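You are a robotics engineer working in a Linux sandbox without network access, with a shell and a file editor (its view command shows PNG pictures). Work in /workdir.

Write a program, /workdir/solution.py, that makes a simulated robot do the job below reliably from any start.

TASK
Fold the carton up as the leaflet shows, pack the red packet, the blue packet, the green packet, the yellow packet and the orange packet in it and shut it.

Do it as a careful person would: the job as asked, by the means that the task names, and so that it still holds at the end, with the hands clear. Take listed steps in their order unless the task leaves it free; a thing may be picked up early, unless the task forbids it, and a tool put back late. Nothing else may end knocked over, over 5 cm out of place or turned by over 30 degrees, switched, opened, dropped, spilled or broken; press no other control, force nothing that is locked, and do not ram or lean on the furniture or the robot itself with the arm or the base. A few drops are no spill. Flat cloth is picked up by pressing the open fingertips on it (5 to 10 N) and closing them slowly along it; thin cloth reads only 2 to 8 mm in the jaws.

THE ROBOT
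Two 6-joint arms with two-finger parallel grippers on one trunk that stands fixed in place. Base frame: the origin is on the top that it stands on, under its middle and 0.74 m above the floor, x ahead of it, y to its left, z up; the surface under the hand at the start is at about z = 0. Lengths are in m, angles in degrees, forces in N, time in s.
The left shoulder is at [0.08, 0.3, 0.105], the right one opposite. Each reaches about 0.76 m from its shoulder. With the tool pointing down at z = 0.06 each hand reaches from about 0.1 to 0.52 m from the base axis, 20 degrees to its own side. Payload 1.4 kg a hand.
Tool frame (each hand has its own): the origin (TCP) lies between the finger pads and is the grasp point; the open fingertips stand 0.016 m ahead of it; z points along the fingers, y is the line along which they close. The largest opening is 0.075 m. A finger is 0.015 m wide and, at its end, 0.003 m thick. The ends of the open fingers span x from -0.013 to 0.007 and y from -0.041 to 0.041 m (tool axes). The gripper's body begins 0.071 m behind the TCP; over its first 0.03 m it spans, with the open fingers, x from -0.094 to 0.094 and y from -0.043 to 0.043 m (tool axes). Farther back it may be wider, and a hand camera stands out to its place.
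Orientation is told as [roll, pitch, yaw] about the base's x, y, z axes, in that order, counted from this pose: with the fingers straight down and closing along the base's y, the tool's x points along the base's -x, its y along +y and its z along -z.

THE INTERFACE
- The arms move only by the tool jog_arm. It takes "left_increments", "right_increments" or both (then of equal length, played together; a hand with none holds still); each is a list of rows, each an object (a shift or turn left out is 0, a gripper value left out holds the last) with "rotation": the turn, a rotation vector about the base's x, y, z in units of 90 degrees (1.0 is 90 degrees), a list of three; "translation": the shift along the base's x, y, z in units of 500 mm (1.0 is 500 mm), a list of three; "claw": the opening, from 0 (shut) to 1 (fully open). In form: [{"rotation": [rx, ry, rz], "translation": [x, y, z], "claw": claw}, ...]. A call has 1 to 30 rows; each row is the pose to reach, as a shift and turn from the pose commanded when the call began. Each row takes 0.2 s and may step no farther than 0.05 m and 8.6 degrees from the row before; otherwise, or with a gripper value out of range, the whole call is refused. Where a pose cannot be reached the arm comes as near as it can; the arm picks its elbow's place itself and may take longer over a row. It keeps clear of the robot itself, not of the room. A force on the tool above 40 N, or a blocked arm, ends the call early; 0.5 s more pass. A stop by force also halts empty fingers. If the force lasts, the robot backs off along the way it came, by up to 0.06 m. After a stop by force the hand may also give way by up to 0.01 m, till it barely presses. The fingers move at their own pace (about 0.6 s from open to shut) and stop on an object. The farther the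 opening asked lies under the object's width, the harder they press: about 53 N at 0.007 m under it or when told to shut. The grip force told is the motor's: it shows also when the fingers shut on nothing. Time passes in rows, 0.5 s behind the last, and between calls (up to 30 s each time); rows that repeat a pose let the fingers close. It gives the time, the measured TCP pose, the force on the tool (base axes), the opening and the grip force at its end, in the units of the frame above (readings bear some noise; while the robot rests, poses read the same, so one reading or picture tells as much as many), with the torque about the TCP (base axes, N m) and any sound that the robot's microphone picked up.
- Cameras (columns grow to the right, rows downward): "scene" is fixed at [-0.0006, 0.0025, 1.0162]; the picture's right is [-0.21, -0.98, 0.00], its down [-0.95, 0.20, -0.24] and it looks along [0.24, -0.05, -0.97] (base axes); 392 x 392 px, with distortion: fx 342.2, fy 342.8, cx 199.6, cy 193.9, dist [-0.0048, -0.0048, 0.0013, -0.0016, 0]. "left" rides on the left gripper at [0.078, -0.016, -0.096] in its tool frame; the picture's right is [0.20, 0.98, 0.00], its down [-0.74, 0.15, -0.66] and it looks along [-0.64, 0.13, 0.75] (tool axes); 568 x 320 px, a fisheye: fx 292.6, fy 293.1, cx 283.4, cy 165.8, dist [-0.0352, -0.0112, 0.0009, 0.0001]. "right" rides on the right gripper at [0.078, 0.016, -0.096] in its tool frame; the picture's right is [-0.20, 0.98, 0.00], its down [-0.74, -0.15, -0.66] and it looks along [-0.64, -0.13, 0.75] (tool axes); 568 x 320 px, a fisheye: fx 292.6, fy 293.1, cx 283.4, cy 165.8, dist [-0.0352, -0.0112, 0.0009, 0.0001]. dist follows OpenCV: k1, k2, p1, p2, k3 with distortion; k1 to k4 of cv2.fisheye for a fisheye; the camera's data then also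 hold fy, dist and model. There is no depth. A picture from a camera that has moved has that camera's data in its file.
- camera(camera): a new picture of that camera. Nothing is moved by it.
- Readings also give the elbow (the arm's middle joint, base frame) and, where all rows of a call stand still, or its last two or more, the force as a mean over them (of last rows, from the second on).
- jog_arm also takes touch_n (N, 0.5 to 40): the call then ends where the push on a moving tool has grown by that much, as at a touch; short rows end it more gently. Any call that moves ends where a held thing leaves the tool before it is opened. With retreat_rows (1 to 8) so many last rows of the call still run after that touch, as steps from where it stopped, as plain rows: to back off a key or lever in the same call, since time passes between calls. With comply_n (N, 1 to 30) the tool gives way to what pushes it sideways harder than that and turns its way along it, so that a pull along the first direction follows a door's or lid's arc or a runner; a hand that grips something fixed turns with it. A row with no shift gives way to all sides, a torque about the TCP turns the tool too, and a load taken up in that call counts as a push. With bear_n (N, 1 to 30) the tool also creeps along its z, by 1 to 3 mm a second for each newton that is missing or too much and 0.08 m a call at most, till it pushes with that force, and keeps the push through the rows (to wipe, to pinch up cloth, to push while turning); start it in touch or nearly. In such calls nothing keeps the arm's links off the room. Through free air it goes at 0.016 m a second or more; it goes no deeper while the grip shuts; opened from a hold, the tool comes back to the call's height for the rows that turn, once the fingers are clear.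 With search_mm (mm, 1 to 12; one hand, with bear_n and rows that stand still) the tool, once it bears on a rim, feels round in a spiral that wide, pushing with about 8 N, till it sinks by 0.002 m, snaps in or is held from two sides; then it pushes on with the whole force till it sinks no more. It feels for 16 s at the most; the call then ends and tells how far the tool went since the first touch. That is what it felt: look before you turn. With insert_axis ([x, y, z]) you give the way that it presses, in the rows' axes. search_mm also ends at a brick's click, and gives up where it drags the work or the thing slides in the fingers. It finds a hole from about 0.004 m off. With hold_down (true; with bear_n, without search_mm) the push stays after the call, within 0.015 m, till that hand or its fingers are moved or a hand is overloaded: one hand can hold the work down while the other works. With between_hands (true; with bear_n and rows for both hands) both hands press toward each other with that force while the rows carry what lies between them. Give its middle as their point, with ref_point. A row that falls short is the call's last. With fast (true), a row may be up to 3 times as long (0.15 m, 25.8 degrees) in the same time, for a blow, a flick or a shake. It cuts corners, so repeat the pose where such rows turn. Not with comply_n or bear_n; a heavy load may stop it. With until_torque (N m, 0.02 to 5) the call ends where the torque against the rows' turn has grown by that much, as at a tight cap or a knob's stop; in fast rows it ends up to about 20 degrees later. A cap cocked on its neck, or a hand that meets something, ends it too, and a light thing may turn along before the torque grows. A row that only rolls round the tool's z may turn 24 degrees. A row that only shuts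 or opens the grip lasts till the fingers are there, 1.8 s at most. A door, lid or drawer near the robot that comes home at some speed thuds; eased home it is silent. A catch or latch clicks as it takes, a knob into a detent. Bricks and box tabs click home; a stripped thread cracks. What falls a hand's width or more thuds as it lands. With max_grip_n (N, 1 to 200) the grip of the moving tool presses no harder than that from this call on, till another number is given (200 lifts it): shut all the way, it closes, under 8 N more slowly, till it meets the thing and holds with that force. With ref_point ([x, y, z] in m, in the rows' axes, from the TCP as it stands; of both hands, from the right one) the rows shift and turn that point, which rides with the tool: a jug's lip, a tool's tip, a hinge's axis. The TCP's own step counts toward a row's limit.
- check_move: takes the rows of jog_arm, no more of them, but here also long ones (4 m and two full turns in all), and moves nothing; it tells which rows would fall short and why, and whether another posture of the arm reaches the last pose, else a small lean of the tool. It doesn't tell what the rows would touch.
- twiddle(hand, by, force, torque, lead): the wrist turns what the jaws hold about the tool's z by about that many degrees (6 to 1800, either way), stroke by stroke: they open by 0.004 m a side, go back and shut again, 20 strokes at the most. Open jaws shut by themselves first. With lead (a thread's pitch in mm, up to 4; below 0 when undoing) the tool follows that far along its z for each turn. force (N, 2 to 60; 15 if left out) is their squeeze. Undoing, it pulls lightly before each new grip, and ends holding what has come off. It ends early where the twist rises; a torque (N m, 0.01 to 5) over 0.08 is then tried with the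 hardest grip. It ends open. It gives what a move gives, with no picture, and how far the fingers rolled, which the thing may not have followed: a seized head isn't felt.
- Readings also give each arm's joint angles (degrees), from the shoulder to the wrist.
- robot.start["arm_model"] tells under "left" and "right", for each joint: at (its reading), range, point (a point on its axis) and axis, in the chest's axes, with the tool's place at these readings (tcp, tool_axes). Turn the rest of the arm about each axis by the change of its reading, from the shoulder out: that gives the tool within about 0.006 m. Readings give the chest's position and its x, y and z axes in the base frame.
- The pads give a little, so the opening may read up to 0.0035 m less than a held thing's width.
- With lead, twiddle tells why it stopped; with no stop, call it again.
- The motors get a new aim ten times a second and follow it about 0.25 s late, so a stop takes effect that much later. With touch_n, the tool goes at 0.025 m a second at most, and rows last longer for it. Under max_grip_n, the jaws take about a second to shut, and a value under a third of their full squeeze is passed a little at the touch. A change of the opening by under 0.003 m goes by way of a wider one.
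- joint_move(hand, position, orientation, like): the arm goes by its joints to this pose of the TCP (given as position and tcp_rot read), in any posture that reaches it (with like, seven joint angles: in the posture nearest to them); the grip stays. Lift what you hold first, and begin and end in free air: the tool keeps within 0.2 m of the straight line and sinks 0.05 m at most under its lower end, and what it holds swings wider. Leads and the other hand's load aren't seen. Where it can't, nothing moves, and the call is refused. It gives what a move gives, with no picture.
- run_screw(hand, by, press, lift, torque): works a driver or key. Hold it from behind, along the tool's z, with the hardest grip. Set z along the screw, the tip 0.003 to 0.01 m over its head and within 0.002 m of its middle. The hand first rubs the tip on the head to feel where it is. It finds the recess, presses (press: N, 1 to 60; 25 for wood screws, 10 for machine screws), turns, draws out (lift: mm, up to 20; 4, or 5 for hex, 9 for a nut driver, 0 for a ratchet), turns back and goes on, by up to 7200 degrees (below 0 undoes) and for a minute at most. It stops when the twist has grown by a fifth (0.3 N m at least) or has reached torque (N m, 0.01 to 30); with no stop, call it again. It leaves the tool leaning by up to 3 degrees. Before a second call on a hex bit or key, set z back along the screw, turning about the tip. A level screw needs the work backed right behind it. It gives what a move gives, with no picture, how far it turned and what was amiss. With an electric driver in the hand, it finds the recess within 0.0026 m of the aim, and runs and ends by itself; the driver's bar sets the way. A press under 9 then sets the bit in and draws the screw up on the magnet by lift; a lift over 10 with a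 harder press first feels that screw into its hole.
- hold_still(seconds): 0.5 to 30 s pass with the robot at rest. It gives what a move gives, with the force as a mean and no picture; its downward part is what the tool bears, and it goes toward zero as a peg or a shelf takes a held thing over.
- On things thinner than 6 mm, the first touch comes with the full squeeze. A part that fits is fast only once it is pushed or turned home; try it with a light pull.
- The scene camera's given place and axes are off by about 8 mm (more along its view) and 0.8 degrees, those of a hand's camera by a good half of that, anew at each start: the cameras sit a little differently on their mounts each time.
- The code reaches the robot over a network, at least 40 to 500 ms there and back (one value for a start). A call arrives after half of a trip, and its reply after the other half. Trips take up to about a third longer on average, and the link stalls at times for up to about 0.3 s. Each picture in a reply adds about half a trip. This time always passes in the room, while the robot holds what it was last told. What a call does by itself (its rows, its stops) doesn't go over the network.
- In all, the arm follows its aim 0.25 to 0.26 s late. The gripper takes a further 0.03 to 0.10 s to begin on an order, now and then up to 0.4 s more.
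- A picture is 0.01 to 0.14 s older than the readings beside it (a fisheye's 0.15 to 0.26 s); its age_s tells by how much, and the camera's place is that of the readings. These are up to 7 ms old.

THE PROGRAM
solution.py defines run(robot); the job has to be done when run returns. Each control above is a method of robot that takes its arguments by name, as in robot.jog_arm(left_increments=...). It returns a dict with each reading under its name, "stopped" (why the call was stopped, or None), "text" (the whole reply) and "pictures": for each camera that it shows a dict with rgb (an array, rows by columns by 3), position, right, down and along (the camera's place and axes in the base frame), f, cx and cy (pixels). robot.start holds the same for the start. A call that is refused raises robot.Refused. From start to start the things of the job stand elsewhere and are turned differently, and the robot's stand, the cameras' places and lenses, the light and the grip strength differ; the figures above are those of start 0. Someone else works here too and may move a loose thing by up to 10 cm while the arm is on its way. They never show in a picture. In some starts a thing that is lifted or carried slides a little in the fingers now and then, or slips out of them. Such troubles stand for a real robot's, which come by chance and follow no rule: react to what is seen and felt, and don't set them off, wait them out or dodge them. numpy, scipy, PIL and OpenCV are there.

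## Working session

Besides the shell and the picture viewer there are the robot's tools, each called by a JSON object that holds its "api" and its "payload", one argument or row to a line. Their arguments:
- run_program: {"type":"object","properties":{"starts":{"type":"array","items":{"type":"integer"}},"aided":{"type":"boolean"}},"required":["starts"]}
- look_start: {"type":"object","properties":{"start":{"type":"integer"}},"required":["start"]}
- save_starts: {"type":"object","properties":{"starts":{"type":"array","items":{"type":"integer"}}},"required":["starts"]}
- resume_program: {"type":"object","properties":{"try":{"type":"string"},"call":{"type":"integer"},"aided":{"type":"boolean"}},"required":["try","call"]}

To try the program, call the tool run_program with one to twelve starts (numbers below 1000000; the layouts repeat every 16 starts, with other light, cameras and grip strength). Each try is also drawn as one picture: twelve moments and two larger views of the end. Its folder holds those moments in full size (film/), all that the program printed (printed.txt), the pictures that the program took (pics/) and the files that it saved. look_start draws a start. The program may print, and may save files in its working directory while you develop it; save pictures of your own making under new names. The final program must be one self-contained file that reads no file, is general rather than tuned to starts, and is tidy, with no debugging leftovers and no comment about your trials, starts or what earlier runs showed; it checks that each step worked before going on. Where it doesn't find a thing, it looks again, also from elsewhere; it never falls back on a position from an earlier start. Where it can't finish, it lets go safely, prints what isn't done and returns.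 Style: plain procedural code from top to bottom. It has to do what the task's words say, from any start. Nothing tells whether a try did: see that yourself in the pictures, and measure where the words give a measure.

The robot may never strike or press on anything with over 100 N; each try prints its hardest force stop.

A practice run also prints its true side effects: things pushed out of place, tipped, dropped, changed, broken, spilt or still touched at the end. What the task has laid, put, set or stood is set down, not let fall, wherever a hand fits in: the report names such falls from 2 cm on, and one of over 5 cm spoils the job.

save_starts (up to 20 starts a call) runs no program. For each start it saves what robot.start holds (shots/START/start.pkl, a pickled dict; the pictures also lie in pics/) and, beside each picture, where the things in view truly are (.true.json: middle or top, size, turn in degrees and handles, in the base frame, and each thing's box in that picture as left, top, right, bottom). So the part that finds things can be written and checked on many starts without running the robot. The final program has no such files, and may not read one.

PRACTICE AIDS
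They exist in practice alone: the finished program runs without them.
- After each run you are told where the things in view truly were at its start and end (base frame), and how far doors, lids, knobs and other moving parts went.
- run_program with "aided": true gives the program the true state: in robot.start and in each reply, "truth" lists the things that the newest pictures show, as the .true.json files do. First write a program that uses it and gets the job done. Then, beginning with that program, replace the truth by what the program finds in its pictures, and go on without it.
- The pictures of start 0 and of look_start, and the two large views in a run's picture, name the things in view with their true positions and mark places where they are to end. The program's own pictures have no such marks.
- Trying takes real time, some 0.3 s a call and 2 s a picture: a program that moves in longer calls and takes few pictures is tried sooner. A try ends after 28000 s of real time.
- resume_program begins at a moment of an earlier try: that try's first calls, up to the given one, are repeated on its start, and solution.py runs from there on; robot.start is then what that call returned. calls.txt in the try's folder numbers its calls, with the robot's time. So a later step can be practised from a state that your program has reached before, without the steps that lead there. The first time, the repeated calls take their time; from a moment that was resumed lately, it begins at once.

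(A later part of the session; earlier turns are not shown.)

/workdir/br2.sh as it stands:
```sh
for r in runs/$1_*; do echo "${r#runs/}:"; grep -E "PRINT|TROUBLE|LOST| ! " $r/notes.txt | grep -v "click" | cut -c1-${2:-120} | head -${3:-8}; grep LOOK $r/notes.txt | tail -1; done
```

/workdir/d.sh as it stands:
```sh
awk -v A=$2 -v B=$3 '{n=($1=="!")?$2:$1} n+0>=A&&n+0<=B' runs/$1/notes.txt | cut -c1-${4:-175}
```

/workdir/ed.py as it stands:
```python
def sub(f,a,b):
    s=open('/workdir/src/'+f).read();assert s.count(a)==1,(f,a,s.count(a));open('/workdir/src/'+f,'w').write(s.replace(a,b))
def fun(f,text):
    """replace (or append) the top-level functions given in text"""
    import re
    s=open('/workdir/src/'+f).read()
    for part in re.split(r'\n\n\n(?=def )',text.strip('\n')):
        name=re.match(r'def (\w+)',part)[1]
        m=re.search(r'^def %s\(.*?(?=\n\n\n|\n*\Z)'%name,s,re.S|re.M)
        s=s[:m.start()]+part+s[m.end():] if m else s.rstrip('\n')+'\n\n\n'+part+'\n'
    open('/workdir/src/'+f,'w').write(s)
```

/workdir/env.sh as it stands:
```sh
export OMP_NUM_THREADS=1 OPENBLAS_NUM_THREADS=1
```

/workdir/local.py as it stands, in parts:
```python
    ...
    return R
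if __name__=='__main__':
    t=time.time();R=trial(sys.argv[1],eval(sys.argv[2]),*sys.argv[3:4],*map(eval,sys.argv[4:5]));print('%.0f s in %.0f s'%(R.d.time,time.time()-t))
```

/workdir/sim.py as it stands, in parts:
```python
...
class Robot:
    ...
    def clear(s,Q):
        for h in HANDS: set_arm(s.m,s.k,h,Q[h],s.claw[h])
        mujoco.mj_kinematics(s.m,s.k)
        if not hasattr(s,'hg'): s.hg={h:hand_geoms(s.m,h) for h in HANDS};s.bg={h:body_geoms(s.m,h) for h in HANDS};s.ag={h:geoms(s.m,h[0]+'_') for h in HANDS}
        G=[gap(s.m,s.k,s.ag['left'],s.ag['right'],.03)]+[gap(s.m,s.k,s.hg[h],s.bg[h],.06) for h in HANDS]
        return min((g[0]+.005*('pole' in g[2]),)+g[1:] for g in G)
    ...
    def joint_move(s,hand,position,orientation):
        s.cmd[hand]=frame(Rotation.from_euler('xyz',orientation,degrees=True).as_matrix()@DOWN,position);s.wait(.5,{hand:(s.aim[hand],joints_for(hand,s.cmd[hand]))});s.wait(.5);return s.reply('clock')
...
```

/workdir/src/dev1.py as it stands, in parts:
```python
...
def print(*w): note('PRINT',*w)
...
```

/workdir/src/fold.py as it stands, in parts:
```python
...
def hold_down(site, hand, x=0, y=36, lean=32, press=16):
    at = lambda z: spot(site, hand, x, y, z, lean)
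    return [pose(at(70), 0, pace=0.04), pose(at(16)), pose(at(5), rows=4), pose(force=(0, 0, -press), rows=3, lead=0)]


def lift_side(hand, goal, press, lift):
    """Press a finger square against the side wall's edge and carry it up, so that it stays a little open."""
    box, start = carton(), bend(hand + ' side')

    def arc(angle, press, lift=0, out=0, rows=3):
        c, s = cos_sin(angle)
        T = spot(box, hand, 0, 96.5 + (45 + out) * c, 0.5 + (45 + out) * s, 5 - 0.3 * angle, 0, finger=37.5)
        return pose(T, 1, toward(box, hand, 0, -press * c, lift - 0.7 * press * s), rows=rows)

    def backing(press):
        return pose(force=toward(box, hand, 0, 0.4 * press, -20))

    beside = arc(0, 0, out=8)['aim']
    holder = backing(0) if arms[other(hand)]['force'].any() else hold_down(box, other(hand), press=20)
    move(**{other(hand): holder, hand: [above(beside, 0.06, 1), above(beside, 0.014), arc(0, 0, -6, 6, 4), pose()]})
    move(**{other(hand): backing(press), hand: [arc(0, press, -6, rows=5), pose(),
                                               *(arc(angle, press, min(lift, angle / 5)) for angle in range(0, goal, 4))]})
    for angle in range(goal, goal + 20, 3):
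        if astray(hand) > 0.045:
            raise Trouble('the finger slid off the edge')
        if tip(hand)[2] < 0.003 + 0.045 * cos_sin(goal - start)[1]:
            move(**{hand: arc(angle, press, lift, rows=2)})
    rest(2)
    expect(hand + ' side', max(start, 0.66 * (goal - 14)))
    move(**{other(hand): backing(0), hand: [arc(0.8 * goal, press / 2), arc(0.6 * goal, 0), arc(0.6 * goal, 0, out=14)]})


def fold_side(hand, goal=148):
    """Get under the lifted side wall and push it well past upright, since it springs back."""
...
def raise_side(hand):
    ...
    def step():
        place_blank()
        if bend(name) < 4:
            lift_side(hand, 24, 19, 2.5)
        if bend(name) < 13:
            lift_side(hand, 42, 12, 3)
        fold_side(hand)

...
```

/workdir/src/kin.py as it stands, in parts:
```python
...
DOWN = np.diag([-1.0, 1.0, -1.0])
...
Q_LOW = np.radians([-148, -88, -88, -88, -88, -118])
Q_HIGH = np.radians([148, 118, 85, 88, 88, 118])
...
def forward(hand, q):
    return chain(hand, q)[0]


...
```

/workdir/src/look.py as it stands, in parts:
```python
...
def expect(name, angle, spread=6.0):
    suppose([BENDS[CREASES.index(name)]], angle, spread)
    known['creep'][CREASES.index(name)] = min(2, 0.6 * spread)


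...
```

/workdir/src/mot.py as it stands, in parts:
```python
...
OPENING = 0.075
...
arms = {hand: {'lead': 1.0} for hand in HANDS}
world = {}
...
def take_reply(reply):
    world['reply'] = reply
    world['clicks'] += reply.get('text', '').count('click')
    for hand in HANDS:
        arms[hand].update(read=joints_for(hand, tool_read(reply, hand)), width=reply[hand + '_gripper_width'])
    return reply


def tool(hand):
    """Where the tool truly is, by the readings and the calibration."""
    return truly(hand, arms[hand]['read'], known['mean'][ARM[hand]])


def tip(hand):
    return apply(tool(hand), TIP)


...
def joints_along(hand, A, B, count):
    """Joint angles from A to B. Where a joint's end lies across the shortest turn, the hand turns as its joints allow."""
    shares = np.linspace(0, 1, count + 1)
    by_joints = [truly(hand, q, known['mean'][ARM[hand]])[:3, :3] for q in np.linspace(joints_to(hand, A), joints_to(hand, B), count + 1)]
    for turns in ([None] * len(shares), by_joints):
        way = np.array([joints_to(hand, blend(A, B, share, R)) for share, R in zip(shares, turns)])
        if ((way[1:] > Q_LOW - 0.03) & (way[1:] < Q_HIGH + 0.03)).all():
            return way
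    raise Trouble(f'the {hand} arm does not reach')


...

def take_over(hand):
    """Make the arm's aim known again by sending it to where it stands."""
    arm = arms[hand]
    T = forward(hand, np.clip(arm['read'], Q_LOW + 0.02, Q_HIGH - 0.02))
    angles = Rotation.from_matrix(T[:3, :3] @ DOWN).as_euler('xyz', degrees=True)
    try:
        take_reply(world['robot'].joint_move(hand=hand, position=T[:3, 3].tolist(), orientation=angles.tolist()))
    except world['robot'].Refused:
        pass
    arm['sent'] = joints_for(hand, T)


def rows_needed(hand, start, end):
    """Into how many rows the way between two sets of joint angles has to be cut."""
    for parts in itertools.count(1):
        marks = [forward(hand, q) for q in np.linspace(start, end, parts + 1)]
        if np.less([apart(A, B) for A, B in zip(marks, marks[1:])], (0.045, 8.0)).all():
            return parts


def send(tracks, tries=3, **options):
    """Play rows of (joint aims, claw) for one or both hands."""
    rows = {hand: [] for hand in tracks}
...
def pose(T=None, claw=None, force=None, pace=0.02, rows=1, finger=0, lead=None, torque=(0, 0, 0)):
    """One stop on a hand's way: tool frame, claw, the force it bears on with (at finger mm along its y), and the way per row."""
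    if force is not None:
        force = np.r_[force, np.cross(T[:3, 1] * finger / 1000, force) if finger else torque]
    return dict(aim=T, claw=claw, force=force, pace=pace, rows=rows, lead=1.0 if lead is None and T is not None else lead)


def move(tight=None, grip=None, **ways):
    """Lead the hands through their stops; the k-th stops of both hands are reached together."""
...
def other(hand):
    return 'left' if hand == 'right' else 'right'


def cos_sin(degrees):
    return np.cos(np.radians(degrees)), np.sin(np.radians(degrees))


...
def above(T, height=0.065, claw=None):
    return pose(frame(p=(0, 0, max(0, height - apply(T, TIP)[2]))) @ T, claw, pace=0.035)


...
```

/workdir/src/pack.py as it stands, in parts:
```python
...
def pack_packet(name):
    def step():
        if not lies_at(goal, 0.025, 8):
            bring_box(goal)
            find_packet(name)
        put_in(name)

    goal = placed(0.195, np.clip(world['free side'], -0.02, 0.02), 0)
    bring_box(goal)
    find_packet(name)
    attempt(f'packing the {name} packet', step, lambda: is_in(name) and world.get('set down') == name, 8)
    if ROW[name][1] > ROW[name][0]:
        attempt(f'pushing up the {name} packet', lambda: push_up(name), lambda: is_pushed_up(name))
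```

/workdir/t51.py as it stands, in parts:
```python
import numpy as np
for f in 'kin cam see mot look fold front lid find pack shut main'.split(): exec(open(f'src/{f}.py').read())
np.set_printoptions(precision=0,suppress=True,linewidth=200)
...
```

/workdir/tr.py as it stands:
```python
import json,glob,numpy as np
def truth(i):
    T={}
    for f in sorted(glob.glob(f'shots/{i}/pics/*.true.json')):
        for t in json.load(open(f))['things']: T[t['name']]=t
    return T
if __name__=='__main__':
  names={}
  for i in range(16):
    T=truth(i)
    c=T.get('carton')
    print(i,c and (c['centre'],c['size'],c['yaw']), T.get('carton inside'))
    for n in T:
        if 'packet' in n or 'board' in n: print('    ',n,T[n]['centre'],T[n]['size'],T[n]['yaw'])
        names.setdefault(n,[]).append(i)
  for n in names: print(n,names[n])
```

```bash
cd /workdir && cp -r src old/src_063 && sh br2.sh 063 130 10 | grep -v "The carton is folded"; sh d.sh 063_start22 272 300 130; echo; grep -E "fold_wing|RW=.*s$" runs/063_start34/notes.txt | head -9 | cut -c1-150
```

```text
063_start20:
   ! 98 jog_arm stopped in row 20 (left hand): the held thing left the tool
356 LOOK l 0.56 270,25,-82 err 0,-1,1 B=84 L=91(-4) P=85(+0) RW=95(+7) 8s
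063_start22:
PRINT Stopped: pushing up the green packet did not work. Not done: packing the green packet, packing the yellow packet, packing th
265 LOOK l 0.66 195,-18,-1 err -1,-6,-1 1s
063_start27:
PRINT Going to look: the left arm does not reach
367 LOOK l 0.54 269,17,-83 err -4,-1,0 B=84 L=92(-4) P=85(+1) 8s
063_start29:
PRINT raising the right side wall: the finger slid off the edge
371 LOOK l 0.59 271,20,-84 err 2,-5,-1 B=84 L=92(-4) P=85(+1) 8s
063_start30:
365 LOOK l 0.61 269,20,-82 err 11,-1,0 B=85 L=91(-4) P=85(+1) RW=94(+6) 8s
063_start34:
   ! 147 jog_arm stopped in row 8 (left hand): the held thing left the tool
PRINT Stopped: shutting the lid did not work. Not done: shutting the lid
443 LOOK l 0.52 268,72,-87 err 4,1,0 B=37 L=8 P=69 RW=91(+21) 31s
063_start35:
353 LOOK l 0.63 271,21,-83 err -8,1,0 B=86 L=90(-6) P=90(+6) RW=95(+6) 8s
063_start44:
   ! 37 jog_arm left hand out of reach, row 2 (row 2: the arm would meet the other arm
PRINT raising the left side wall: the finger slid off the edge
   ! 41 jog_arm left hand out of reach, row 1 (row 1: the arm would meet the other arm
   ! 43 jog_arm left hand out of reach, row 1 (row 1: the arm would meet the other arm
   ! 45 jog_arm stopped in row 2 (right hand): the force on the tool passed its limit at 40 N (the readings are from after the sto
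PRINT While letting go: stopped in row 2 (right hand): the force on the tool passed its limit at 40 N (the readings are from after
   ! 52 jog_arm left hand out of reach, row 2 (row 2: the arm would meet the other arm
PRINT raising the left side wall: the finger slid off the edge
   ! 56 jog_arm left hand out of reach, row 1 (row 1: the arm would meet the other arm
   ! 58 jog_arm left hand out of reach, row 1 (row 1: the arm would meet the other arm
403 LOOK l 0.59 267,23,-85 err -3,-4,-1 B=85 L=90(-5) P=84(+1) 8s
272 put_in gre=194,-23,13,-1,0 | l 6,-21,77 e2,0,2 f0,1,-2 w36/0
274 SEES green 0.82 31 194,-25,5,0,-1,179,1 err 0,-2,-8,0
275 push_up gre=194,-12,13,1,0 | r 3,-19,10 e0,-1,-1 f-2,-4,0 w0/41
276 push_up | r 5,-26,70 e2,2,0 f0,0,-2 w0/41
278 SEES green 0.88 35 192,-22,9,0,0,181,0 err -2,-10,-4,0
279 push_up | r 3,-18,10 e0,0,-1 f-2,-4,0 w0/42
280 push_up | r 3,-27,71 e0,0,1 f0,0,-2 w0/43
282 SEES green 0.87 34 192,-20,9,0,0,182,0 err -2,-8,-4,1
283 push_up | r 3,-18,10 e0,0,-1 f-2,-4,0 w0/42
284 push_up | r 3,-28,71 e0,0,1 f-1,0,-2 w0/43
286 SEES green 0.87 35 192,-22,9,0,0,182,0 err -2,-10,-4,1
287 push_up | r 4,-18,9 e1,-1,-2 f-2,-3,0 w0/42
288 push_up | r 5,-27,72 e2,1,2 f0,1,-2 w0/42
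290 SEES green 0.85 33 192,-21,8,0,0,2,0 err -2,-9,-5,1
291 let_go | l 64,300,168 e0,1,2 f0,-1,-2 w51/0
292 let_go | r -11,1,84 e0,0,-1 f0,-2,-2 w74/0

170 fold_wing | r 159,-126,101 e1,2,-1 f1,-1,2 w52/0
172 fold_wing box=265,21,5,250,1 L=3 RW=140 | r 121,-53,131 e-7,0,5 f-3,1,1 w2/52
174 fold_wing box=267,18,3,252,1 RW=80 | r 200,-91,190 e0,-1,2 f-1,1,-2 w19/0
178 LOOK l 0.62 272,19,-108 err 5,0,0 RW=82 2s
180 fold_wing | r 169,119,97 e0,-3,-2 f1,0,2 w53/0
182 fold_wing box=266,23,2,251,0 LW=158 L=3 P=-20 | r 129,72,130 e2,2,3 f-1,1,4 w2/52
184 fold_wing box=267,23,2,252,0 LW=91 P=-8 | r 205,99,188 e0,3,1 f0,-3,-4 w19/0
350 LOOK l 0.56 261,21,-82 err -7,-5,0 L=59(+16) P=46(-16) LB=87(-14) RB=85(-16) RW=83(+5) 2s
365 LOOK l 0.51 269,62,-83 err 6,3,0 B=41 L=35 P=56 RW=85(+12) 31s
```

```bash
cd /workdir && sh d.sh 063_start44 34 92 150; grep -E "^(3[0-9]|4[0-9]) |! (3|4)[0-9] " runs/061_start12/notes.txt | sed -n 3,14p | cut -c1-170; grep -B5 -A1 "slid off" runs/063_start29/notes.txt | cut -c1-150
```

```text
34 LOOK r 0.73 184,-15,0 err -3,-7,1 0s
35 lift_side | l -9,109,2 e-5,6,-2 f1,1,11 w75/0 | r -5,-51,0 e-3,-8,-5 f0,1,16 w0/42
36 lift_side box=188,-8,2,-1,0 LS=13 | l -4,94,10 e0,0,-6 f-3,22,-2 w75/0 | r -5,-48,1 e-2,-5,-4 f0,-10,20 w0/42
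   ! 37 jog_arm left hand out of reach, row 2 (row 2: the arm would meet the other arm
40 lift_side LS=0 | l 25,-1,43 e30,-95,26 f-2,3,0 w75/0
   ! 41 jog_arm left hand out of reach, row 1 (row 1: the arm would meet the other arm
   ! 43 jog_arm left hand out of reach, row 1 (row 1: the arm would meet the other arm
   ! 45 jog_arm stopped in row 2 (right hand): the force on the tool passed its limit at 40 N (the readings are from after the stop)
45 let_go box=188,-6,2,-1,0 | l 26,-8,47 e0,0,0 f0,-1,0 w75/0
46 let_go box=187,-8,2,0,0 | r -6,-45,82 e-3,-5,-3 f1,0,-2 w15/0
49 LOOK l 0.74 183,-11,0 err -4,-3,0 LS=0(+0) LF=0(+0) LB=0(+0) 5s
50 lift_side box=191,1,2,-2,0 | l -17,102,2 e-6,4,-2 f1,0,10 w75/0 | r -10,-59,-3 e-4,-11,-8 f-2,-4,25 w0/44
51 lift_side LS=15 | l -11,94,9 e0,5,-6 f-3,24,-2 w75/0 | r -9,-55,1 e-2,-6,-4 f-1,-11,27 w0/44
   ! 52 jog_arm left hand out of reach, row 2 (row 2: the arm would meet the other arm
55 lift_side LS=0 | l 22,-5,43 e32,-93,26 f-2,3,0 w75/0
   ! 56 jog_arm left hand out of reach, row 1 (row 1: the arm would meet the other arm
   ! 58 jog_arm left hand out of reach, row 1 (row 1: the arm would meet the other arm
   ! 60 jog_arm stopped in row 3 (right hand): the force on the tool passed its limit at 41 N (the readings are from after the stop)
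60 let_go box=192,7,2,-2,0 | l 21,-15,45 e0,0,0 f0,0,0 w75/0
61 let_go box=191,5,2,-1,0 | r -12,-54,79 e-4,-7,-6 f0,1,-2 w15/0
64 LOOK l 0.75 187,1,-1 err -4,-4,0 LS=0(+0) LF=0(+0) LB=0(+0) 4s
65 lift_side box=195,16,2,-3,0 | l -16,99,2 e-5,4,-2 f1,0,11 w75/0 | r -13,-65,-3 e-7,-13,-8 f-2,-7,31 w0/46
66 lift_side LS=19 | l -11,92,11 e-1,6,-4 f-5,23,-1 w75/0 | r -12,-61,0 e-6,-9,-5 f0,-12,29 w0/45
67 lift_side LS=25 | l -11,90,14 e-1,6,-3 f-3,21,1 w75/1
68 lift_side | l -11,90,15 e-1,7,-4 f-4,21,2 w75/0
   ! 69 jog_arm left hand out of reach, row 2 (row 2: the arm would meet the other arm
72 lift_side LS=8 | l 18,-10,40 e29,-92,19 f-2,4,-1 w75/0
   ! 73 jog_arm left hand out of reach, row 1 (row 1: the arm would meet the other arm
75 let_go box=195,17,2,-3,0 | l 17,-14,88 e-1,-3,3 f0,0,-2 w75/0
76 let_go box=193,12,2,-3,0 | r -26,-77,59 e-16,-22,-26 f1,-1,-2 w15/0
79 LOOK l 0.75 187,8,-2 err -6,-4,1 LS=8(+0) LF=0(+0) LB=0(+0) 5s
   ! 80 jog_arm stopped in row 25 (right hand): the force on the tool passed its limit at 51 N (the readings are from after the stop)
82 lift_side box=198,37,2,-3,0 LS=0 | l -18,89,5 e0,0,0 f0,1,2 w75/0 | r -13,-70,8 e0,0,0 f0,0,0 w0/0
83 let_go LS=6 | l -15,88,85 e3,-1,0 f0,-1,-2 w75/0
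84 let_go box=198,36,2,-3,0 | r -11,-65,93 e2,4,8 f1,1,-3 w15/0
87 LOOK l 0.72 193,30,-3 err -5,-6,0 LS=7(+1) LF=0(+0) LB=0(+0) 5s
89 slide_blank box=182,-5,2,-1,0 | l 133,68,70 e0,-3,0 f1,-1,-3 w0/40 | r 136,-79,71 e1,2,1 f2,-1,-2 w0/45
92 LOOK l 0.76 179,-8,-1 err -3,-3,0 1s
34 LOOK r 0.82 180,-12,1 err -7,-1,0 0s
35 lift_side | l -14,115,3 e-6,6,-1 f1,1,10 w75/0 | r -11,-44,-1 e-5,-7,-6 f2,1,16 w0/45
36 lift_side LS=12 | l -6,96,10 e1,-5,-5 f-3,21,-1 w75/1 | r -10,-42,1 e-3,-5,-4 f0,-9,20 w0/45
37 lift_side | l -6,95,10 e2,-4,-7 f-2,22,-2 w75/0
38 lift_side LS=13 | l -6,95,10 e2,-3,-9 f-3,22,-1 w75/0
   ! 39 jog_arm left hand out of reach, row 2 (row 2: the arm would meet the other arm
42 lift_side LS=0 | l 22,1,40 e30,-96,19 f-1,3,0 w75/0
43 rest
44 lift_side | l -12,111,17 e-4,-4,1 f3,-5,1 w75/0 | r -12,-45,-2 e-6,-7,-7 f2,1,18 w0/45
45 lift_side | l -13,116,3 e-6,7,-1 f2,0,11 w75/0 | r -12,-45,-2 e-5,-7,-7 f2,0,18 w0/45
47 lift_side | l 10,28,29 e17,-65,4 f-1,4,-2 w75/0 | r -10,-42,1 e-4,-5,-4 f2,-3,19 w0/45
48 rest
69 lift_side RS=18 | r -3,-97,14 e-5,6,-5 f-3,-19,-1 w75/1
70 lift_side RS=20 | r -3,-96,15 e-5,5,-5 f-3,-19,-1 w75/0
71 lift_side box=179,-35,2,2,0 RS=23 | r -3,-96,17 e-4,5,-5 f-3,-18,0 w75/1
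72 lift_side RS=25 | r -3,-95,17 e-4,4,-6 f-4,-19,0 w75/0
73 lift_side RS=8 | r 32,-24,32 e30,74,7 f-1,-1,0 w75/0
PRINT raising the right side wall: the finger slid off the edge
74 let_go | l -7,32,87 e-3,-4,2 f1,0,-3 w15/0
```

```bash
cd /workdir && grep -n -i "near" sim.py | cut -c1-260; sed -n '/def clearance/,/return/p' sim.py | cut -c1-260; grep -h "stopped in row\|would meet" runs/063_start44/notes.txt | sed -n '1p;4p;5p' | cut -c1-700; ls runs/063_start44; . ./env.sh; python3 - <<'E'
import pickle,glob,numpy as np
np.set_printoptions(precision=1,suppress=True,linewidth=200)
for r in sorted(glob.glob('runs/063*/states.pkl'))+['runs/061_start12/states.pkl']:
    S=pickle.load(open(r,'rb'));k,w,c=pickle.loads(S[35]);m=k['mean'];print(r[5:16],m[:6],m[12:15],m[16:22],m[28:31])
E
```

```text
171:        return s.reply('\n'.join(['PEAK %.0f N'%s.peak]*int(s.peak>33)+['NEAR %.0f %s %s'%(worst[0]*1000,*worst[1:])]*int(worst[0]<.025)) or 'clock')
   ! 37 jog_arm left hand out of reach, row 2 (row 2: the arm would meet the other arm
   ! 45 jog_arm stopped in row 2 (right hand): the force on the tool passed its limit at 40 N (the readings are from after the stop)
PRINT While letting go: stopped in row 2 (right hand): the force on the tool passed its limit at 40 N (the readings are from after the stop); the commanded pose is now the measured one
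calls.txt
film
film.png
log.pkl
notes.txt
pics
printed.txt
solution.py
states.pkl
063_start20 [-0.3  0.3  0.   2.1 -0.1  0.7] [10.1  0.9 -1.3] [ 0.7 -0.3 -0.3 -1.3  0.2  1.8] [-3.1 -3.  -1.3]
063_start22 [-1.   0.2 -0.8 -2.8  2.1 -1.5] [-9.4 -3.1 -0.2] [ 0.3  0.   0.1  0.6 -2.  -6.7] [ 4.2  5.4 -2.7]
063_start27 [-0.6  0.1 -0.5 -0.9  1.2 -1.5] [-5.7  0.4 -0.7] [ 0.1  0.1 -0.1  2.7  0.5 -0.9] [ 8.2 -0.1 -1.9]
063_start29 [-0.2  0.3 -0.1  1.4 -0.6  3.3] [ 9.8 -3.5 -1.1] [ 0.7 -0.1 -0.6 -0.5 -4.3 -2. ] [-1.1  3.7 -1.4]
063_start30 [-0.   0.1 -0.7 -2.3  0.2 -1.9] [ 1.5 -0.1 -0.8] [ 0.2 -0.3 -0.9 -3.2 -0.9 -2.1] [-1.7  1.9 -0.9]
063_start34 [-0.3  0.2 -0.6 -1.2  1.1  0.3] [-1.5  0.2 -0.4] [ 0.2  0.  -0.4 -0.8  0.7  1.1] [ 3.7  0.4 -1.5]
063_start35 [-0.8  0.  -0.2  0.8  1.6  3.2] [-3.9 -1.  -1.1] [ 0.5  0.1 -0.   2.5 -0.8  2.5] [ 6.5  0.3 -1.7]
063_start44 [-0.4  0.2  0.2  2.5 -0.8 -2.1] [10.8  3.3 -1.4] [ 0.7 -0.3 -0.2 -0.4  0.8 -1.1] [-1.4 -5.9 -0.9]
061_start12 [ 0.2  0.1 -0.   3.2 -0.8 -1.6] [ 9.1  1.2 -1.8] [ 0.1 -0.2 -0.3 -0.1  0.9 -1.6] [-3.1 -1.8 -1.5]
```

```bash
cd /workdir && grep -n "worst\|def gap" sim.py | cut -c1-330; sed -n '/def gap/,/return/p' sim.py | cut -c1-300; grep -n "geom" sim.py | sed -n 1,22p | cut -c1-230
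```

```text
95:def gap(m,d,A,B,far=.08):
161:        rows={h:kw[h+'_increments'] for h in HANDS if h+'_increments' in kw};S0=dict(s.cmd);s.peak=0;worst=(1,);s.wait(.1)
169:            s.wait(.2,way);worst=min(worst,s.clear(s.aim),s.clear({h:s.d.qpos[s.qa[h]] for h in HANDS}))
171:        return s.reply('\n'.join(['PEAK %.0f N'%s.peak]*int(s.peak>33)+['NEAR %.0f %s %s'%(worst[0]*1000,*worst[1:])]*int(worst[0]<.025)) or 'clock')
def gap(m,d,A,B,far=.08):
    A,B=np.array(A),np.array(B);best=(far,'','')
    L=np.linalg.norm(d.geom_xpos[A][:,None]-d.geom_xpos[B],axis=2)-m.geom_rbound[A][:,None]-np.where(m.geom_rbound[B]>0,m.geom_rbound[B],9)
    for k in np.argsort(L,axis=None):
        if L.flat[k]>best[0]: break
        a,b=A[k//len(B)],B[k%len(B)];x=mujoco.mj_geomDistance(m,d,a,b,far,None)
        if x<best[0] and x!=0: best=(x,m.geom(a).name,m.geom(b).name)
    return best
31:            cnt[0]+=1;return '<geom name="%s_%s%d" %s %s rgba="%s" %s/>'%(n,name,cnt[0],t,ct if name!='base' else 'contype="0" conaffinity="0"',c,e)
57:        x+='<geom name="%s" %s density="200" contype="8" conaffinity="15" friction="%g" rgba="%s"/>'%(name,mesh([(a-p[0],b-p[1],z) for a,b in pts for z in (-1.5,1.5)]),mut,col)
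64:        if 'board' in k: W+='<geom name="%s" %s %s rgba=".6 .45 .25 1"/>'%(k,a,sz)
65:        if 'leaflet' in k: W+='<geom name="leaflet" %s %s rgba="1 1 1 1"/>'%(a,mesh([(x,y,z) for x in (-210,210) for y,z in ((-96,-132),(96,-132),(40,132))]))
66:        if 'packet' in k: W+='<body name="%s" %s><freejoint/><geom name="%s" %s mass=".03" rgba="%s 1"/></body>'%(k,a,k,sz,dict(r='1 0 0',b='0 0 1',g='0 .7 0',y='1 1 0',o='1 .5 0')[k[0]])
68:    <default><geom solref=".004 1" solimp=".97 .995 .001" friction="{mut}" contype="1" conaffinity="15"/></default>
69:    <worldbody><geom name="table" type="plane" size="2 2 .1" friction=".45" rgba=".55 .5 .5 1"/><geom name="pole" group="1" type="cylinder" fromto="-.003 0 .08 -.15 0 .72" size=".015" contype="6" conaffinity="0"/><geom name="po
88:    im=(m.geom_rgba[gid,:3]*sh[:,None]);im[gid<0]=1;im=im.reshape(H,W,3);G=gid.reshape(H,W)
94:def geoms(m,pre): return [i for i in range(m.ngeom) if m.geom(i).name.startswith(pre)]
97:    L=np.linalg.norm(d.geom_xpos[A][:,None]-d.geom_xpos[B],axis=2)-m.geom_rbound[A][:,None]-np.where(m.geom_rbound[B]>0,m.geom_rbound[B],9)
100:        a,b=A[k//len(B)],B[k%len(B)];x=mujoco.mj_geomDistance(m,d,a,b,far,None)
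101:        if x<best[0] and x!=0: best=(x,m.geom(a).name,m.geom(b).name)
103:def hand_geoms(m,h): return geoms(m,tuple(h[0]+'_'+k for k in ('j4','j5','brk','j6','mot','plate','cube','stalk','cam','tip','fin','root')))
104:def body_geoms(m,h): return geoms(m,('pole',)+tuple(h[0]+'_'+k for k in ('base','sh','up')))
122:        s.hand_of=np.array([{'l_':0,'r_':1}.get(m.geom(i).name[:2],-1) for i in range(m.ngeom)]);s.peak=0;s.touched={};s.film=[];s.fail=[]
136:            G=d.contact.geom;H=s.hand_of[G];F=np.zeros((2,3))
142:                    j=int(H[c,1]>=0);k=m.geom(G[c,j]).name.rstrip('0123456789')+':'+m.geom(G[c,1-j]).name;s.touched[k]=max(s.touched.get(k,0),round(f6[0]))
157:        if not hasattr(s,'hg'): s.hg={h:hand_geoms(s.m,h) for h in HANDS};s.bg={h:body_geoms(s.m,h) for h in HANDS};s.ag={h:geoms(s.m,h[0]+'_') for h in HANDS}
```

```bash
cd /workdir && . ./env.sh && cat > t52.py <<'E'
"""clearance of the commanded poses over the calibrations of the runs"""
import pickle,glob,sys,numpy as np,collections,sim
def load(patch=()):
    G={}
    for f in 'kin cam see mot look fold front lid find pack shut main'.split():
        s=open(f'src/{f}.py').read()
        for a,b in patch: s=s.replace(a,b)
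        exec(s,G)
    return G
R=sim.Robot(lay=12)
def play(G,r,code,call=None):
    S=pickle.load(open(f'runs/{r}/states.pkl','rb'));k,w,c=pickle.loads(S[call or max(S)]);G['forget']();n=59 if call else 44;G['known']['mean'][:n]=k['mean'][:n];A=G['arms'];out=[]
    G['world'].update(clicks=0,latched=False,packets={});G['world']['free side']=w.get('free side',w.get('place',np.eye(4))[1,3])
    def send(tracks,**k):
        worst=(1,)
        for step in zip(*tracks.values()):
            for h,(q,claw) in zip(tracks,step):
                A[h]['sent']=q
                for j in range(R.m.njnt):
                    if R.m.jnt_type[j]==2 and R.m.joint(j).name.startswith(h[0]): R.d.qpos[R.m.jnt_qposadr[j]]=claw*.0375
            worst=min(worst,R.clear({h:A[h]['sent'] for h in A}))
        for h in tracks: A[h]['read']=G['joints_to'](h,A[h]['aim']);A[h]['width']=.025
        f=sys._getframe(2);out.append((f.f_code.co_name,f.f_lineno,*worst))
    G.update(send=send,rest=lambda s:0,look=lambda *a,**k:True,inspect=lambda *a,**k:True,astray=lambda h:0,tip=lambda h:np.zeros(3),insist=lambda h:0)
    for h in A: A[h].update(aim=G['parked'](h)['aim'],way=np.zeros(6),force=np.zeros(6),claw=1);A[h]['read']=A[h]['sent']=G['joints_to'](h,A[h]['aim'])
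    exec(code,G);return out
if __name__=='__main__':
    G=load(eval(sys.argv[1]))
    for r in sys.argv[2:]:
        for h in('left','right'):
            o=play(G,r,f"lift_side('{h}',24,19,2.5);lift_side('{h}',42,12,3);expect('{h} side',30);fold_side('{h}')",35);print(r,h[0],*['%d'%(x[2]*1000) for x in o],o[2][3:],min(o,key=lambda x:x[2])[3:])
E
sed -n 156,160p sim.py | cut -c1-400; python3 t52.py "[]" 063_start44 061_start12 063_start20 063_start22 063_start27 063_start34 063_start35
```

```text
        mujoco.mj_kinematics(s.m,s.k)
        if not hasattr(s,'hg'): s.hg={h:hand_geoms(s.m,h) for h in HANDS};s.bg={h:body_geoms(s.m,h) for h in HANDS};s.ag={h:geoms(s.m,h[0]+'_') for h in HANDS}
        G=[gap(s.m,s.k,s.ag['left'],s.ag['right'],.03)]+[gap(s.m,s.k,s.hg[h],s.bg[h],.06) for h in HANDS]
        return min((g[0]+.005*('pole' in g[2]),)+g[1:] for g in G)
    def jog_arm(s,max_grip_n=None,**kw):
063_start44 l 30 3 0 0 -1 -2 -4 -5 -7 12 30 24 26 27 27 25 20 15 10 30 30 30 30 18 ('l_tip6', 'r_root5') ('l_tip6', 'r_root4')
063_start44 r 30 -2 -5 -7 -8 -7 -6 -5 -4 22 30 30 30 30 30 30 30 30 30 30 30 30 30 11 ('l_root9', 'r_tip1') ('l_root9', 'r_tip1')
061_start12 l 30 3 2 0 -1 -2 -4 -5 -7 12 30 24 26 27 27 23 18 13 8 30 30 30 30 23 ('l_tip6', 'r_root5') ('l_tip6', 'r_root5')
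061_start12 r 30 0 -1 -2 -2 -2 -1 0 3 28 30 30 30 30 30 30 30 30 30 30 30 30 30 15 ('l_root9', 'r_tip1') ('l_root9', 'r_tip1')
063_start20 l 30 2 0 0 -1 -2 -3 -6 -11 11 30 22 26 27 27 23 18 13 8 30 30 30 30 25 ('l_tip6', 'r_root5') ('l_tip6', 'r_root4')
063_start20 r 30 10 8 8 8 8 8 9 10 30 30 30 30 30 30 30 30 30 30 30 28 30 30 15 ('l_root9', 'r_tip1') ('l_root9', 'r_tip1')
063_start22 l 30 7 5 5 6 7 8 10 11 30 30 30 30 30 30 30 30 30 30 30 30 30 30 24 ('l_tip6', 'r_root4') ('l_tip6', 'r_root4')
063_start22 r 30 17 16 15 14 13 12 12 11 30 30 30 30 30 30 30 30 30 30 30 30 30 30 30 ('l_root10', 'r_tip1') ('l_root9', 'r_tip1')
063_start27 l 21 0 -4 -5 -6 -6 -4 -3 -1 21 21 23 30 30 30 30 30 30 30 21 21 21 21 20 ('l_tip6', 'r_root4') ('l_tip6', 'r_root4')
063_start27 r 30 6 5 5 3 0 -2 -3 -3 26 30 30 30 30 30 30 30 30 25 30 30 30 30 26 ('l_root10', 'r_tip1') ('l_root9', 'r_tip1')
063_start34 l 18 3 1 0 0 0 3 2 6 18 18 19 27 27 27 27 27 27 27 18 18 18 18 18 ('l_tip6', 'r_root4') ('l_tip6', 'r_root4')
063_start34 r 30 11 10 9 8 8 7 7 9 30 30 30 30 30 30 30 30 30 29 30 30 30 30 30 ('l_root9', 'r_tip1') ('l_root9', 'r_tip1')
063_start35 l 30 8 6 5 4 3 3 4 5 30 30 30 30 30 30 30 30 30 30 30 30 30 30 21 ('l_tip6', 'r_root4') ('l_tip6', 'r_root4')
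063_start35 r 30 2 -2 -4 -5 -7 -8 -9 -12 12 30 23 27 27 28 25 20 15 10 30 30 30 30 21 ('l_root10', 'r_tip1') ('l_root9', 'r_tip1')
```

```bash
cd /workdir && . ./env.sh && sed -i "s/worst=min(worst,R.clear({h:A\[h\]\['sent'\] for h in A}))/worst=min(worst,R.clear({h:A[h]['sent' if h in tracks or not os.environ.get('ACT') else 'read'] for h in A}))/; s/^import pickle/import os,pickle/" t52.py && ACT=1 python3 t52.py "[]" 063_start44 063_start20 063_start27 063_start35 | cut -c1-60; for p in "[('hold_down(box, other(hand), press=20)','hold_down(box, other(hand), 0, 40, 40, 20)')]" "[('hold_down(box, other(hand), press=20)','hold_down(box, other(hand), 0, 48, 36, 21)')]"; do echo $p; python3 t52.py "$p" 063_start44 063_start27 063_start35; done
```

```text
063_start44 l 30 3 -15 -16 -16 -15 -13 -17 -17 12 30 24 -17 
063_start44 r 30 -2 -12 -14 -14 -12 -12 -14 -14 22 30 30 -15
063_start20 l 30 2 -11 -11 -11 -11 -11 -10 -14 11 30 22 -10 
063_start20 r 30 10 -15 -18 -17 -15 -14 -17 -18 30 30 30 -5 
063_start27 l 21 0 -13 -12 -14 -17 -15 -15 -18 21 21 23 -9 -
063_start27 r 30 6 -13 -13 -14 -15 -13 -16 -17 26 30 30 -8 -
063_start35 l 30 8 -16 -14 -16 -19 -17 -14 -17 30 30 30 -7 -
063_start35 r 30 2 -11 -11 -11 -10 -12 -15 -14 12 30 23 -13 
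[('hold_down(box, other(hand), press=20)','hold_down(box, other(hand), 0, 40, 40, 20)')]
063_start44 l 26 12 9 8 7 6 5 4 4 26 26 28 30 30 30 30 30 30 30 26 26 26 26 26 ('l_tip6', 'r_root5') ('l_tip6', 'r_root4')
063_start44 r 26 18 17 16 15 14 14 15 17 26 26 29 30 30 30 30 30 30 30 26 26 26 26 16 ('l_root9', 'r_tip1') ('l_root9', 'r_tip1')
063_start27 l 15 18 16 15 14 14 14 16 17 15 15 17 23 23 23 23 23 23 23 15 15 15 15 15 ('l_tip6', 'r_root4') ('l_tip6', 'r_root4')
063_start27 r 30 28 26 24 22 21 20 20 19 30 30 30 30 30 30 30 30 30 30 30 30 30 30 30 ('l_root10', 'r_tip1') ('l_root9', 'r_tip1')
063_start35 l 23 30 30 30 29 28 27 27 28 23 23 27 30 30 30 30 30 30 30 23 23 23 23 23 ('', '') ('r_root10', 'r_base11')
063_start35 r 30 10 8 6 5 4 3 2 2 28 30 30 30 30 30 30 30 30 30 30 30 30 30 30 ('l_root10', 'r_tip1') ('l_root9', 'r_tip1')
[('hold_down(box, other(hand), press=20)','hold_down(box, other(hand), 0, 48, 36, 21)')]
063_start44 l 27 7 6 4 4 3 2 2 2 29 29 30 30 30 30 30 30 30 30 29 29 29 29 29 ('l_tip6', 'r_root5') ('l_tip6', 'r_root4')
063_start44 r 25 15 13 12 12 12 13 14 16 28 28 30 30 30 30 30 30 30 30 28 28 28 28 23 ('l_root9', 'r_tip1') ('l_root9', 'r_tip1')
063_start27 l 16 15 13 13 12 12 14 15 17 18 18 19 26 26 26 26 26 26 26 18 18 18 18 18 ('l_tip6', 'r_root4') ('l_tip6', 'r_root4')
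063_start27 r 29 24 21 20 19 18 17 17 16 30 30 30 30 30 30 30 30 30 30 30 30 30 30 30 ('l_root9', 'r_tip1') ('l_root9', 'r_tip1')
063_start35 l 20 27 27 26 25 25 25 25 26 24 24 28 30 30 30 30 30 30 30 24 24 24 24 24 ('l_tip6', 'r_root4') ('r_root10', 'r_base11')
063_start35 r 30 7 6 4 3 2 1 1 2 28 30 30 30 30 30 30 30 30 30 30 30 30 30 30 ('l_root10', 'r_tip1') ('l_root9', 'r_tip1')
```

```bash
cd /workdir && sh d.sh 063_start34 163 179 150; for r in runs/062_* runs/063_*; do echo -n "${r#runs/} "; grep -E "^[0-9]+ fold_wing" $r/notes.txt | sed -n '1p;2p' | sed 's/^[0-9]* fold_wing//' | tr '\n' ' ' | cut -c1-170; echo; done
```

```text
163 rest
164 raise_back L=1 | r 227,-21,161 e1,1,1 f-1,0,-3 w60/0
165 leave_front I=100 | l -60,51,77 e1,3,2 f0,1,-1 w34/0
168 LOOK l 0.61 261,3,-88 err 4,1,0 B=43 2s
169 take_front box=270,20,3,254,1 B=42 I=102 T=78 | l -62,48,20 e0,1,-2 f-1,-3,0 w9/36
170 fold_wing | r 159,-126,101 e1,2,-1 f1,-1,2 w52/0
172 fold_wing box=265,21,5,250,1 L=3 RW=140 | r 121,-53,131 e-7,0,5 f-3,1,1 w2/52
173 rest L=4 P=0
174 fold_wing box=267,18,3,252,1 RW=80 | r 200,-91,190 e0,-1,2 f-1,1,-2 w19/0
175 leave_front box=267,19,2,252,0 I=101 | l -63,50,78 e2,2,3 f0,-1,-2 w33/0
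178 LOOK l 0.62 272,19,-108 err 5,0,0 RW=82 2s
179 take_front box=268,22,2,253,0 I=102 L=0 | l -61,48,20 e-1,-1,-2 f1,1,1 w9/36
062_start16  box=275,23,2,253,1 | r 167,-128,100 e2,1,-1 f2,-1,1 w52/0  box=272,24,4,251,1 L=3 P=-14 RW=154 | r 129,-61,129 e-3,0,2 f-2,1,1 w2/53 

062_start20  box=272,22,2,254,0 | r 162,-128,101 e1,1,0 f1,-2,2 w52/0  box=268,24,4,251,1 L=3 P=-17 RW=155 | r 128,-59,128 e-3,-1,1 f-3,0,1 w2/58 

062_start21  | r 159,-117,100 e2,1,-2 f1,-1,2 w53/0  box=260,20,3,251,1 L=3 P=-18 RW=155 | r 123,-52,127 e-1,-1,0 f-3,0,1 w2/53 

062_start22  box=271,27,2,253,0 | r 170,-123,101 e2,1,0 f3,-1,1 w52/0  box=270,29,3,251,1 L=3 P=-18 RW=156 | r 134,-60,127 e-2,-2,0 f-3,0,1 w2/55 

062_start27  | r 162,-131,100 e2,2,-2 f3,-2,2 w53/0  box=273,23,4,251,1 L=3 P=-16 RW=155 | r 129,-62,128 e-3,0,1 f-2,1,1 w2/60 

062_start29  | r 165,-126,101 e2,1,-1 f2,-1,1 w53/0  box=268,28,4,251,0 L=3 P=-14 RW=154 | r 131,-54,128 e-4,2,1 f-3,1,2 w2/54 

062_start30  box=257,22,2,253,0 | r 160,-112,99 e0,0,-1 f2,-1,2 w53/0  box=255,23,3,252,1 L=2 P=-20 RW=156 | r 124,-49,127 e-1,-2,0 f-2,-1,1 w2/58 

062_start31  box=271,23,3,254,1 | r 161,-127,102 e1,1,0 f2,-1,2 w53/0  box=269,25,4,252,1 L=2 P=-19 RW=156 | r 128,-61,127 e-3,-1,0 f-2,-1,2 w2/59 

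063_start20  box=272,21,2,254,0 | r 158,-129,101 e-1,1,0 f2,-1,2 w52/0  box=267,22,4,251,2 L=3 P=-16 RW=154 | r 125,-58,128 e-3,-1,1 f-2,1,0 w2/58 

063_start22  | r 168,-130,102 e2,-2,2 f1,-1,2 w52/0  box=269,29,3,251,1 L=3 P=-17 RW=156 | r 134,-60,128 e-2,-4,1 f-3,1,0 w2/54 

063_start27  | r 162,-130,101 e1,2,-1 f2,-1,2 w53/0  box=272,23,3,252,1 L=2 P=-18 RW=155 | r 128,-64,128 e-2,0,1 f-3,0,2 w2/60 

063_start29  | r 165,-125,101 e3,1,-1 f2,-2,2 w53/0  box=266,28,3,251,0 L=4 P=-8 RW=150 | r 129,-52,129 e-5,2,2 f-3,2,2 w2/54 

063_start30  box=260,22,3,253,1 | r 160,-113,99 e0,2,-2 f2,-1,2 w53/0  box=257,22,4,251,0 L=3 P=-17 RW=155 | r 123,-46,128 e-2,1,2 f-2,0,1 w2/57 

063_start34  | r 159,-126,101 e1,2,-1 f1,-1,2 w52/0  box=265,21,5,250,1 L=3 RW=140 | r 121,-53,131 e-7,0,5 f-3,1,1 w2/52 

063_start35  box=278,20,2,253,0 | r 164,-131,100 e1,2,-1 f3,-2,2 w52/0  box=275,21,3,251,1 L=2 P=-19 RW=156 | r 128,-66,127 e-2,-1,1 f-2,-1,3 w2/60 

063_start44  box=275,23,2,253,0 | r 165,-127,100 e1,2,-2 f3,-1,2 w52/0  box=271,25,3,252,1 L=3 P=-20 RW=155 | r 130,-62,127 e-1,0,0 f-3,-1,1 w2/59 
```

```bash
cd /workdir && for r in runs/061_* runs/062_* runs/063_*; do awk '/fold_wing/{w=1} /LOOK/&&w{if(match($0,/[LR]W=[0-9]+(\([-+0-9]*\))?/))printf "%s ",substr($0,RSTART,RLENGTH);w=0} /fold_flap/{p=1} /LOOK/&&p{match($0,/P=[0-9]+(\([-+0-9]*\))?/);printf "%s | ",substr($0,RSTART,RLENGTH);p=0}' $r/notes.txt; done; echo; sh d.sh 063_start34 344 352 200 | sed 's/ \(red\|blu\|gre\|yel\|ora\)=[-0-9,]*//g'
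```

```text
RW=92 LW=87(-4) P=61(-1) | RW=91 LW=90(+0) P=60(-1) | RW=90 LW=87(-2) P=60(-1) | RW=88 LW=80(-11) P=61(+0) | RW=90 LW=88(-3) P=60(-1) | RW=92 LW=89(-2) P=60(-1) | RW=91 LW=89(-2) P=61(-1) | RW=91 LW=88(-3) P=61(+0) | RW=90 LW=88(-3) P=59(-2) | RW=91 LW=88(-3) P=61(+0) | RW=91 LW=98(+7) P=61(+0) | RW=92 LW=87(-3) P=61(-1) | RW=91 LW=87(-3) P=61(+0) | RW=90 LW=88(-4) P=60(-1) | RW=91 LW=87(-3)  |  | P=14(-10) | P=16(-8) | RW=92 LW=88(-3) P=61(-1) | RW=90 LW=87(-4) P=61(+0) | RW=92 LW=87(-3) P=59(+0) | RW=92 LW=88(-2) P=57(-1) | RW=88 LW=87(-4) P=59(-2) | RW=90 LW=87(-4) P=60(+0) | RW=82 LW=87(-5) P=61(+0) | RW=92 LW=88(-3) P=59(-1) | RW=91 LW=88(-1) P=57(+0) | 
344 LOOK l 0.58 270,17,-83 err 4,2,0 1s
345 bring_lid_over | l -69,5,45 e-3,0,-5 f-1,2,3 w0/36 | r 250,2,43 e0,0,-2 f-1,0,2 w0/40
346 bring_lid_over box=266,14,2,-83,0 B=91 I=101 L=18 P=61 T=78 | r 54,-4,102 e-5,-7,7 f3,-3,0 w20/1
347 bring_lid_over box=266,15,3,-83,1 F=91 L=43 RB=95 RF=91 | r 41,-3,71 e0,-7,20 f14,-2,14 w75/0
348 bring_lid_over box=268,26,2,-82,0 F=90 LB=100 RB=100 RW=78 | l -91,5,86 e0,2,1 f1,0,-3 w0/36 | r 4
350 LOOK l 0.56 261,21,-82 err -7,-5,0 L=59(+16) P=46(-16) LB=87(-14) RB=85(-16) RW=83(+5) 2s
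351 shut_lid RW=77 | l -62,-9,99 e-2,-2,-1 f-1,1,1 w0/36
352 shut_lid RF=90 | l -44,-8,90 e6,0,6 f0,0,2 w0/35
```

```bash
cd /workdir && . ./env.sh && grep -B3 -A3 "does not reach" runs/063_start27/notes.txt | cut -c1-110; python3 - <<'E'
from ed import *
sub('fold.py','def lift_side(hand, goal, press, lift):','def lift_side(hand, goal, press, lift, height):')
sub('fold.py','hold_down(box, other(hand), press=20)','hold_down(box, other(hand), 0, 42, 38, 20)')
sub('fold.py','tip(hand)[2] < 0.003 + 0.045 * cos_sin(goal - start)[1]','tip(hand)[2] < height')
sub('fold.py','lift_side(hand, 24, 19, 2.5)','lift_side(hand, 24, 19, 2.5, 0.0155)')
sub('fold.py','lift_side(hand, 42, 12, 3)','lift_side(hand, 42, 12, 3, 0.027)')
sub('fold.py','0.66 * (goal - 14)','0.8 * (goal - 17)')
fun('mot.py','''def take_over(hand):
    """Make the arm's aim known again by sending it to where it stands. Tells whether the robot has done so."""
    arm = arms[hand]
    arm['sent'] = np.clip(arm['read'], Q_LOW + 0.02, Q_HIGH - 0.02)
    T = forward(hand, arm['sent'])
    angles = Rotation.from_matrix(T[:3, :3] @ DOWN).as_euler('xyz', degrees=True)
    try:
        take_reply(world['robot'].joint_move(hand=hand, position=T[:3, 3].tolist(), orientation=angles.tolist()))
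    except world['robot'].Refused:
        return False
    return True


def let_go():
    """Take the load off both hands, open them a little and lift them clear."""
    for hand, arm in arms.items():
        try:
            claw = min(1, arm['width'] / OPENING + 0.2)
            move(grip=200, **{hand: [pose(tool(hand), lead=0, rows=2), pose(claw=claw, rows=3), above(tool(hand), 0.085)]})
        except Trouble as trouble:
            print('While letting go:', trouble)
''')
E
grep -n "joint_move" runs/063_start44/calls.txt | head -20 | tr '\n' ' '; sed -n 36,47p runs/063_start44/calls.txt | cut -c1-200; grep -h "out of reach" runs/0[56]*/notes.txt | sed 's/.*out of reach//; s/[0-9]\+/N/g' | sort | uniq -c
```

```text
312 SEES no orange
314 SEES no orange
316 SEES orange 0.34 0 504,657,18,0,0,29,0 err 218,986,0,13
PRINT Going to look: the left arm does not reach
317 let_go | l -77,471,115 e-2,1,0 f1,-2,-2 w75/0
318 let_go | r 62,-271,164 e0,-1,1 f0,2,-2 w75/0
320 SEES orange 0.55 4 193,-101,9,0,0,180,-3 err -93,228,-9,-16
38:38 81.2 s joint_move 39:39 82.0 s joint_move 42:42 84.7 s joint_move 44:44 86.3 s joint_move 53:53 111.0 s joint_move 54:54 111.8 s joint_move 57:57 114.7 s joint_move 59:59 116.3 s joint_move 70:70 143.6 s joint_move 71:71 144.4 s joint_move 74:74 147.4 s joint_move 81:81 167.7 s joint_move 82:82 168.5 s joint_move 149:149 344.4 s joint_move 150:150 345.2 s joint_move 36 79.2 s jog_arm
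37 80.3 s jog_arm
38 81.2 s joint_move
39 82.0 s joint_move
40 83.1 s jog_arm
41 83.9 s jog_arm
42 84.7 s joint_move
43 85.5 s jog_arm
44 86.3 s joint_move
45 87.3 s jog_arm
46 89.8 s jog_arm
47 93.2 s jog_arm
      2 
     18 , approached as far as the arm can: row N (row N: the arm would meet the robot's body; short by N.N m and N.N degrees)
      9 , row N (row N: the arm would meet the other arm
     11 , row N (row N: the arm would meet the robot's body
```

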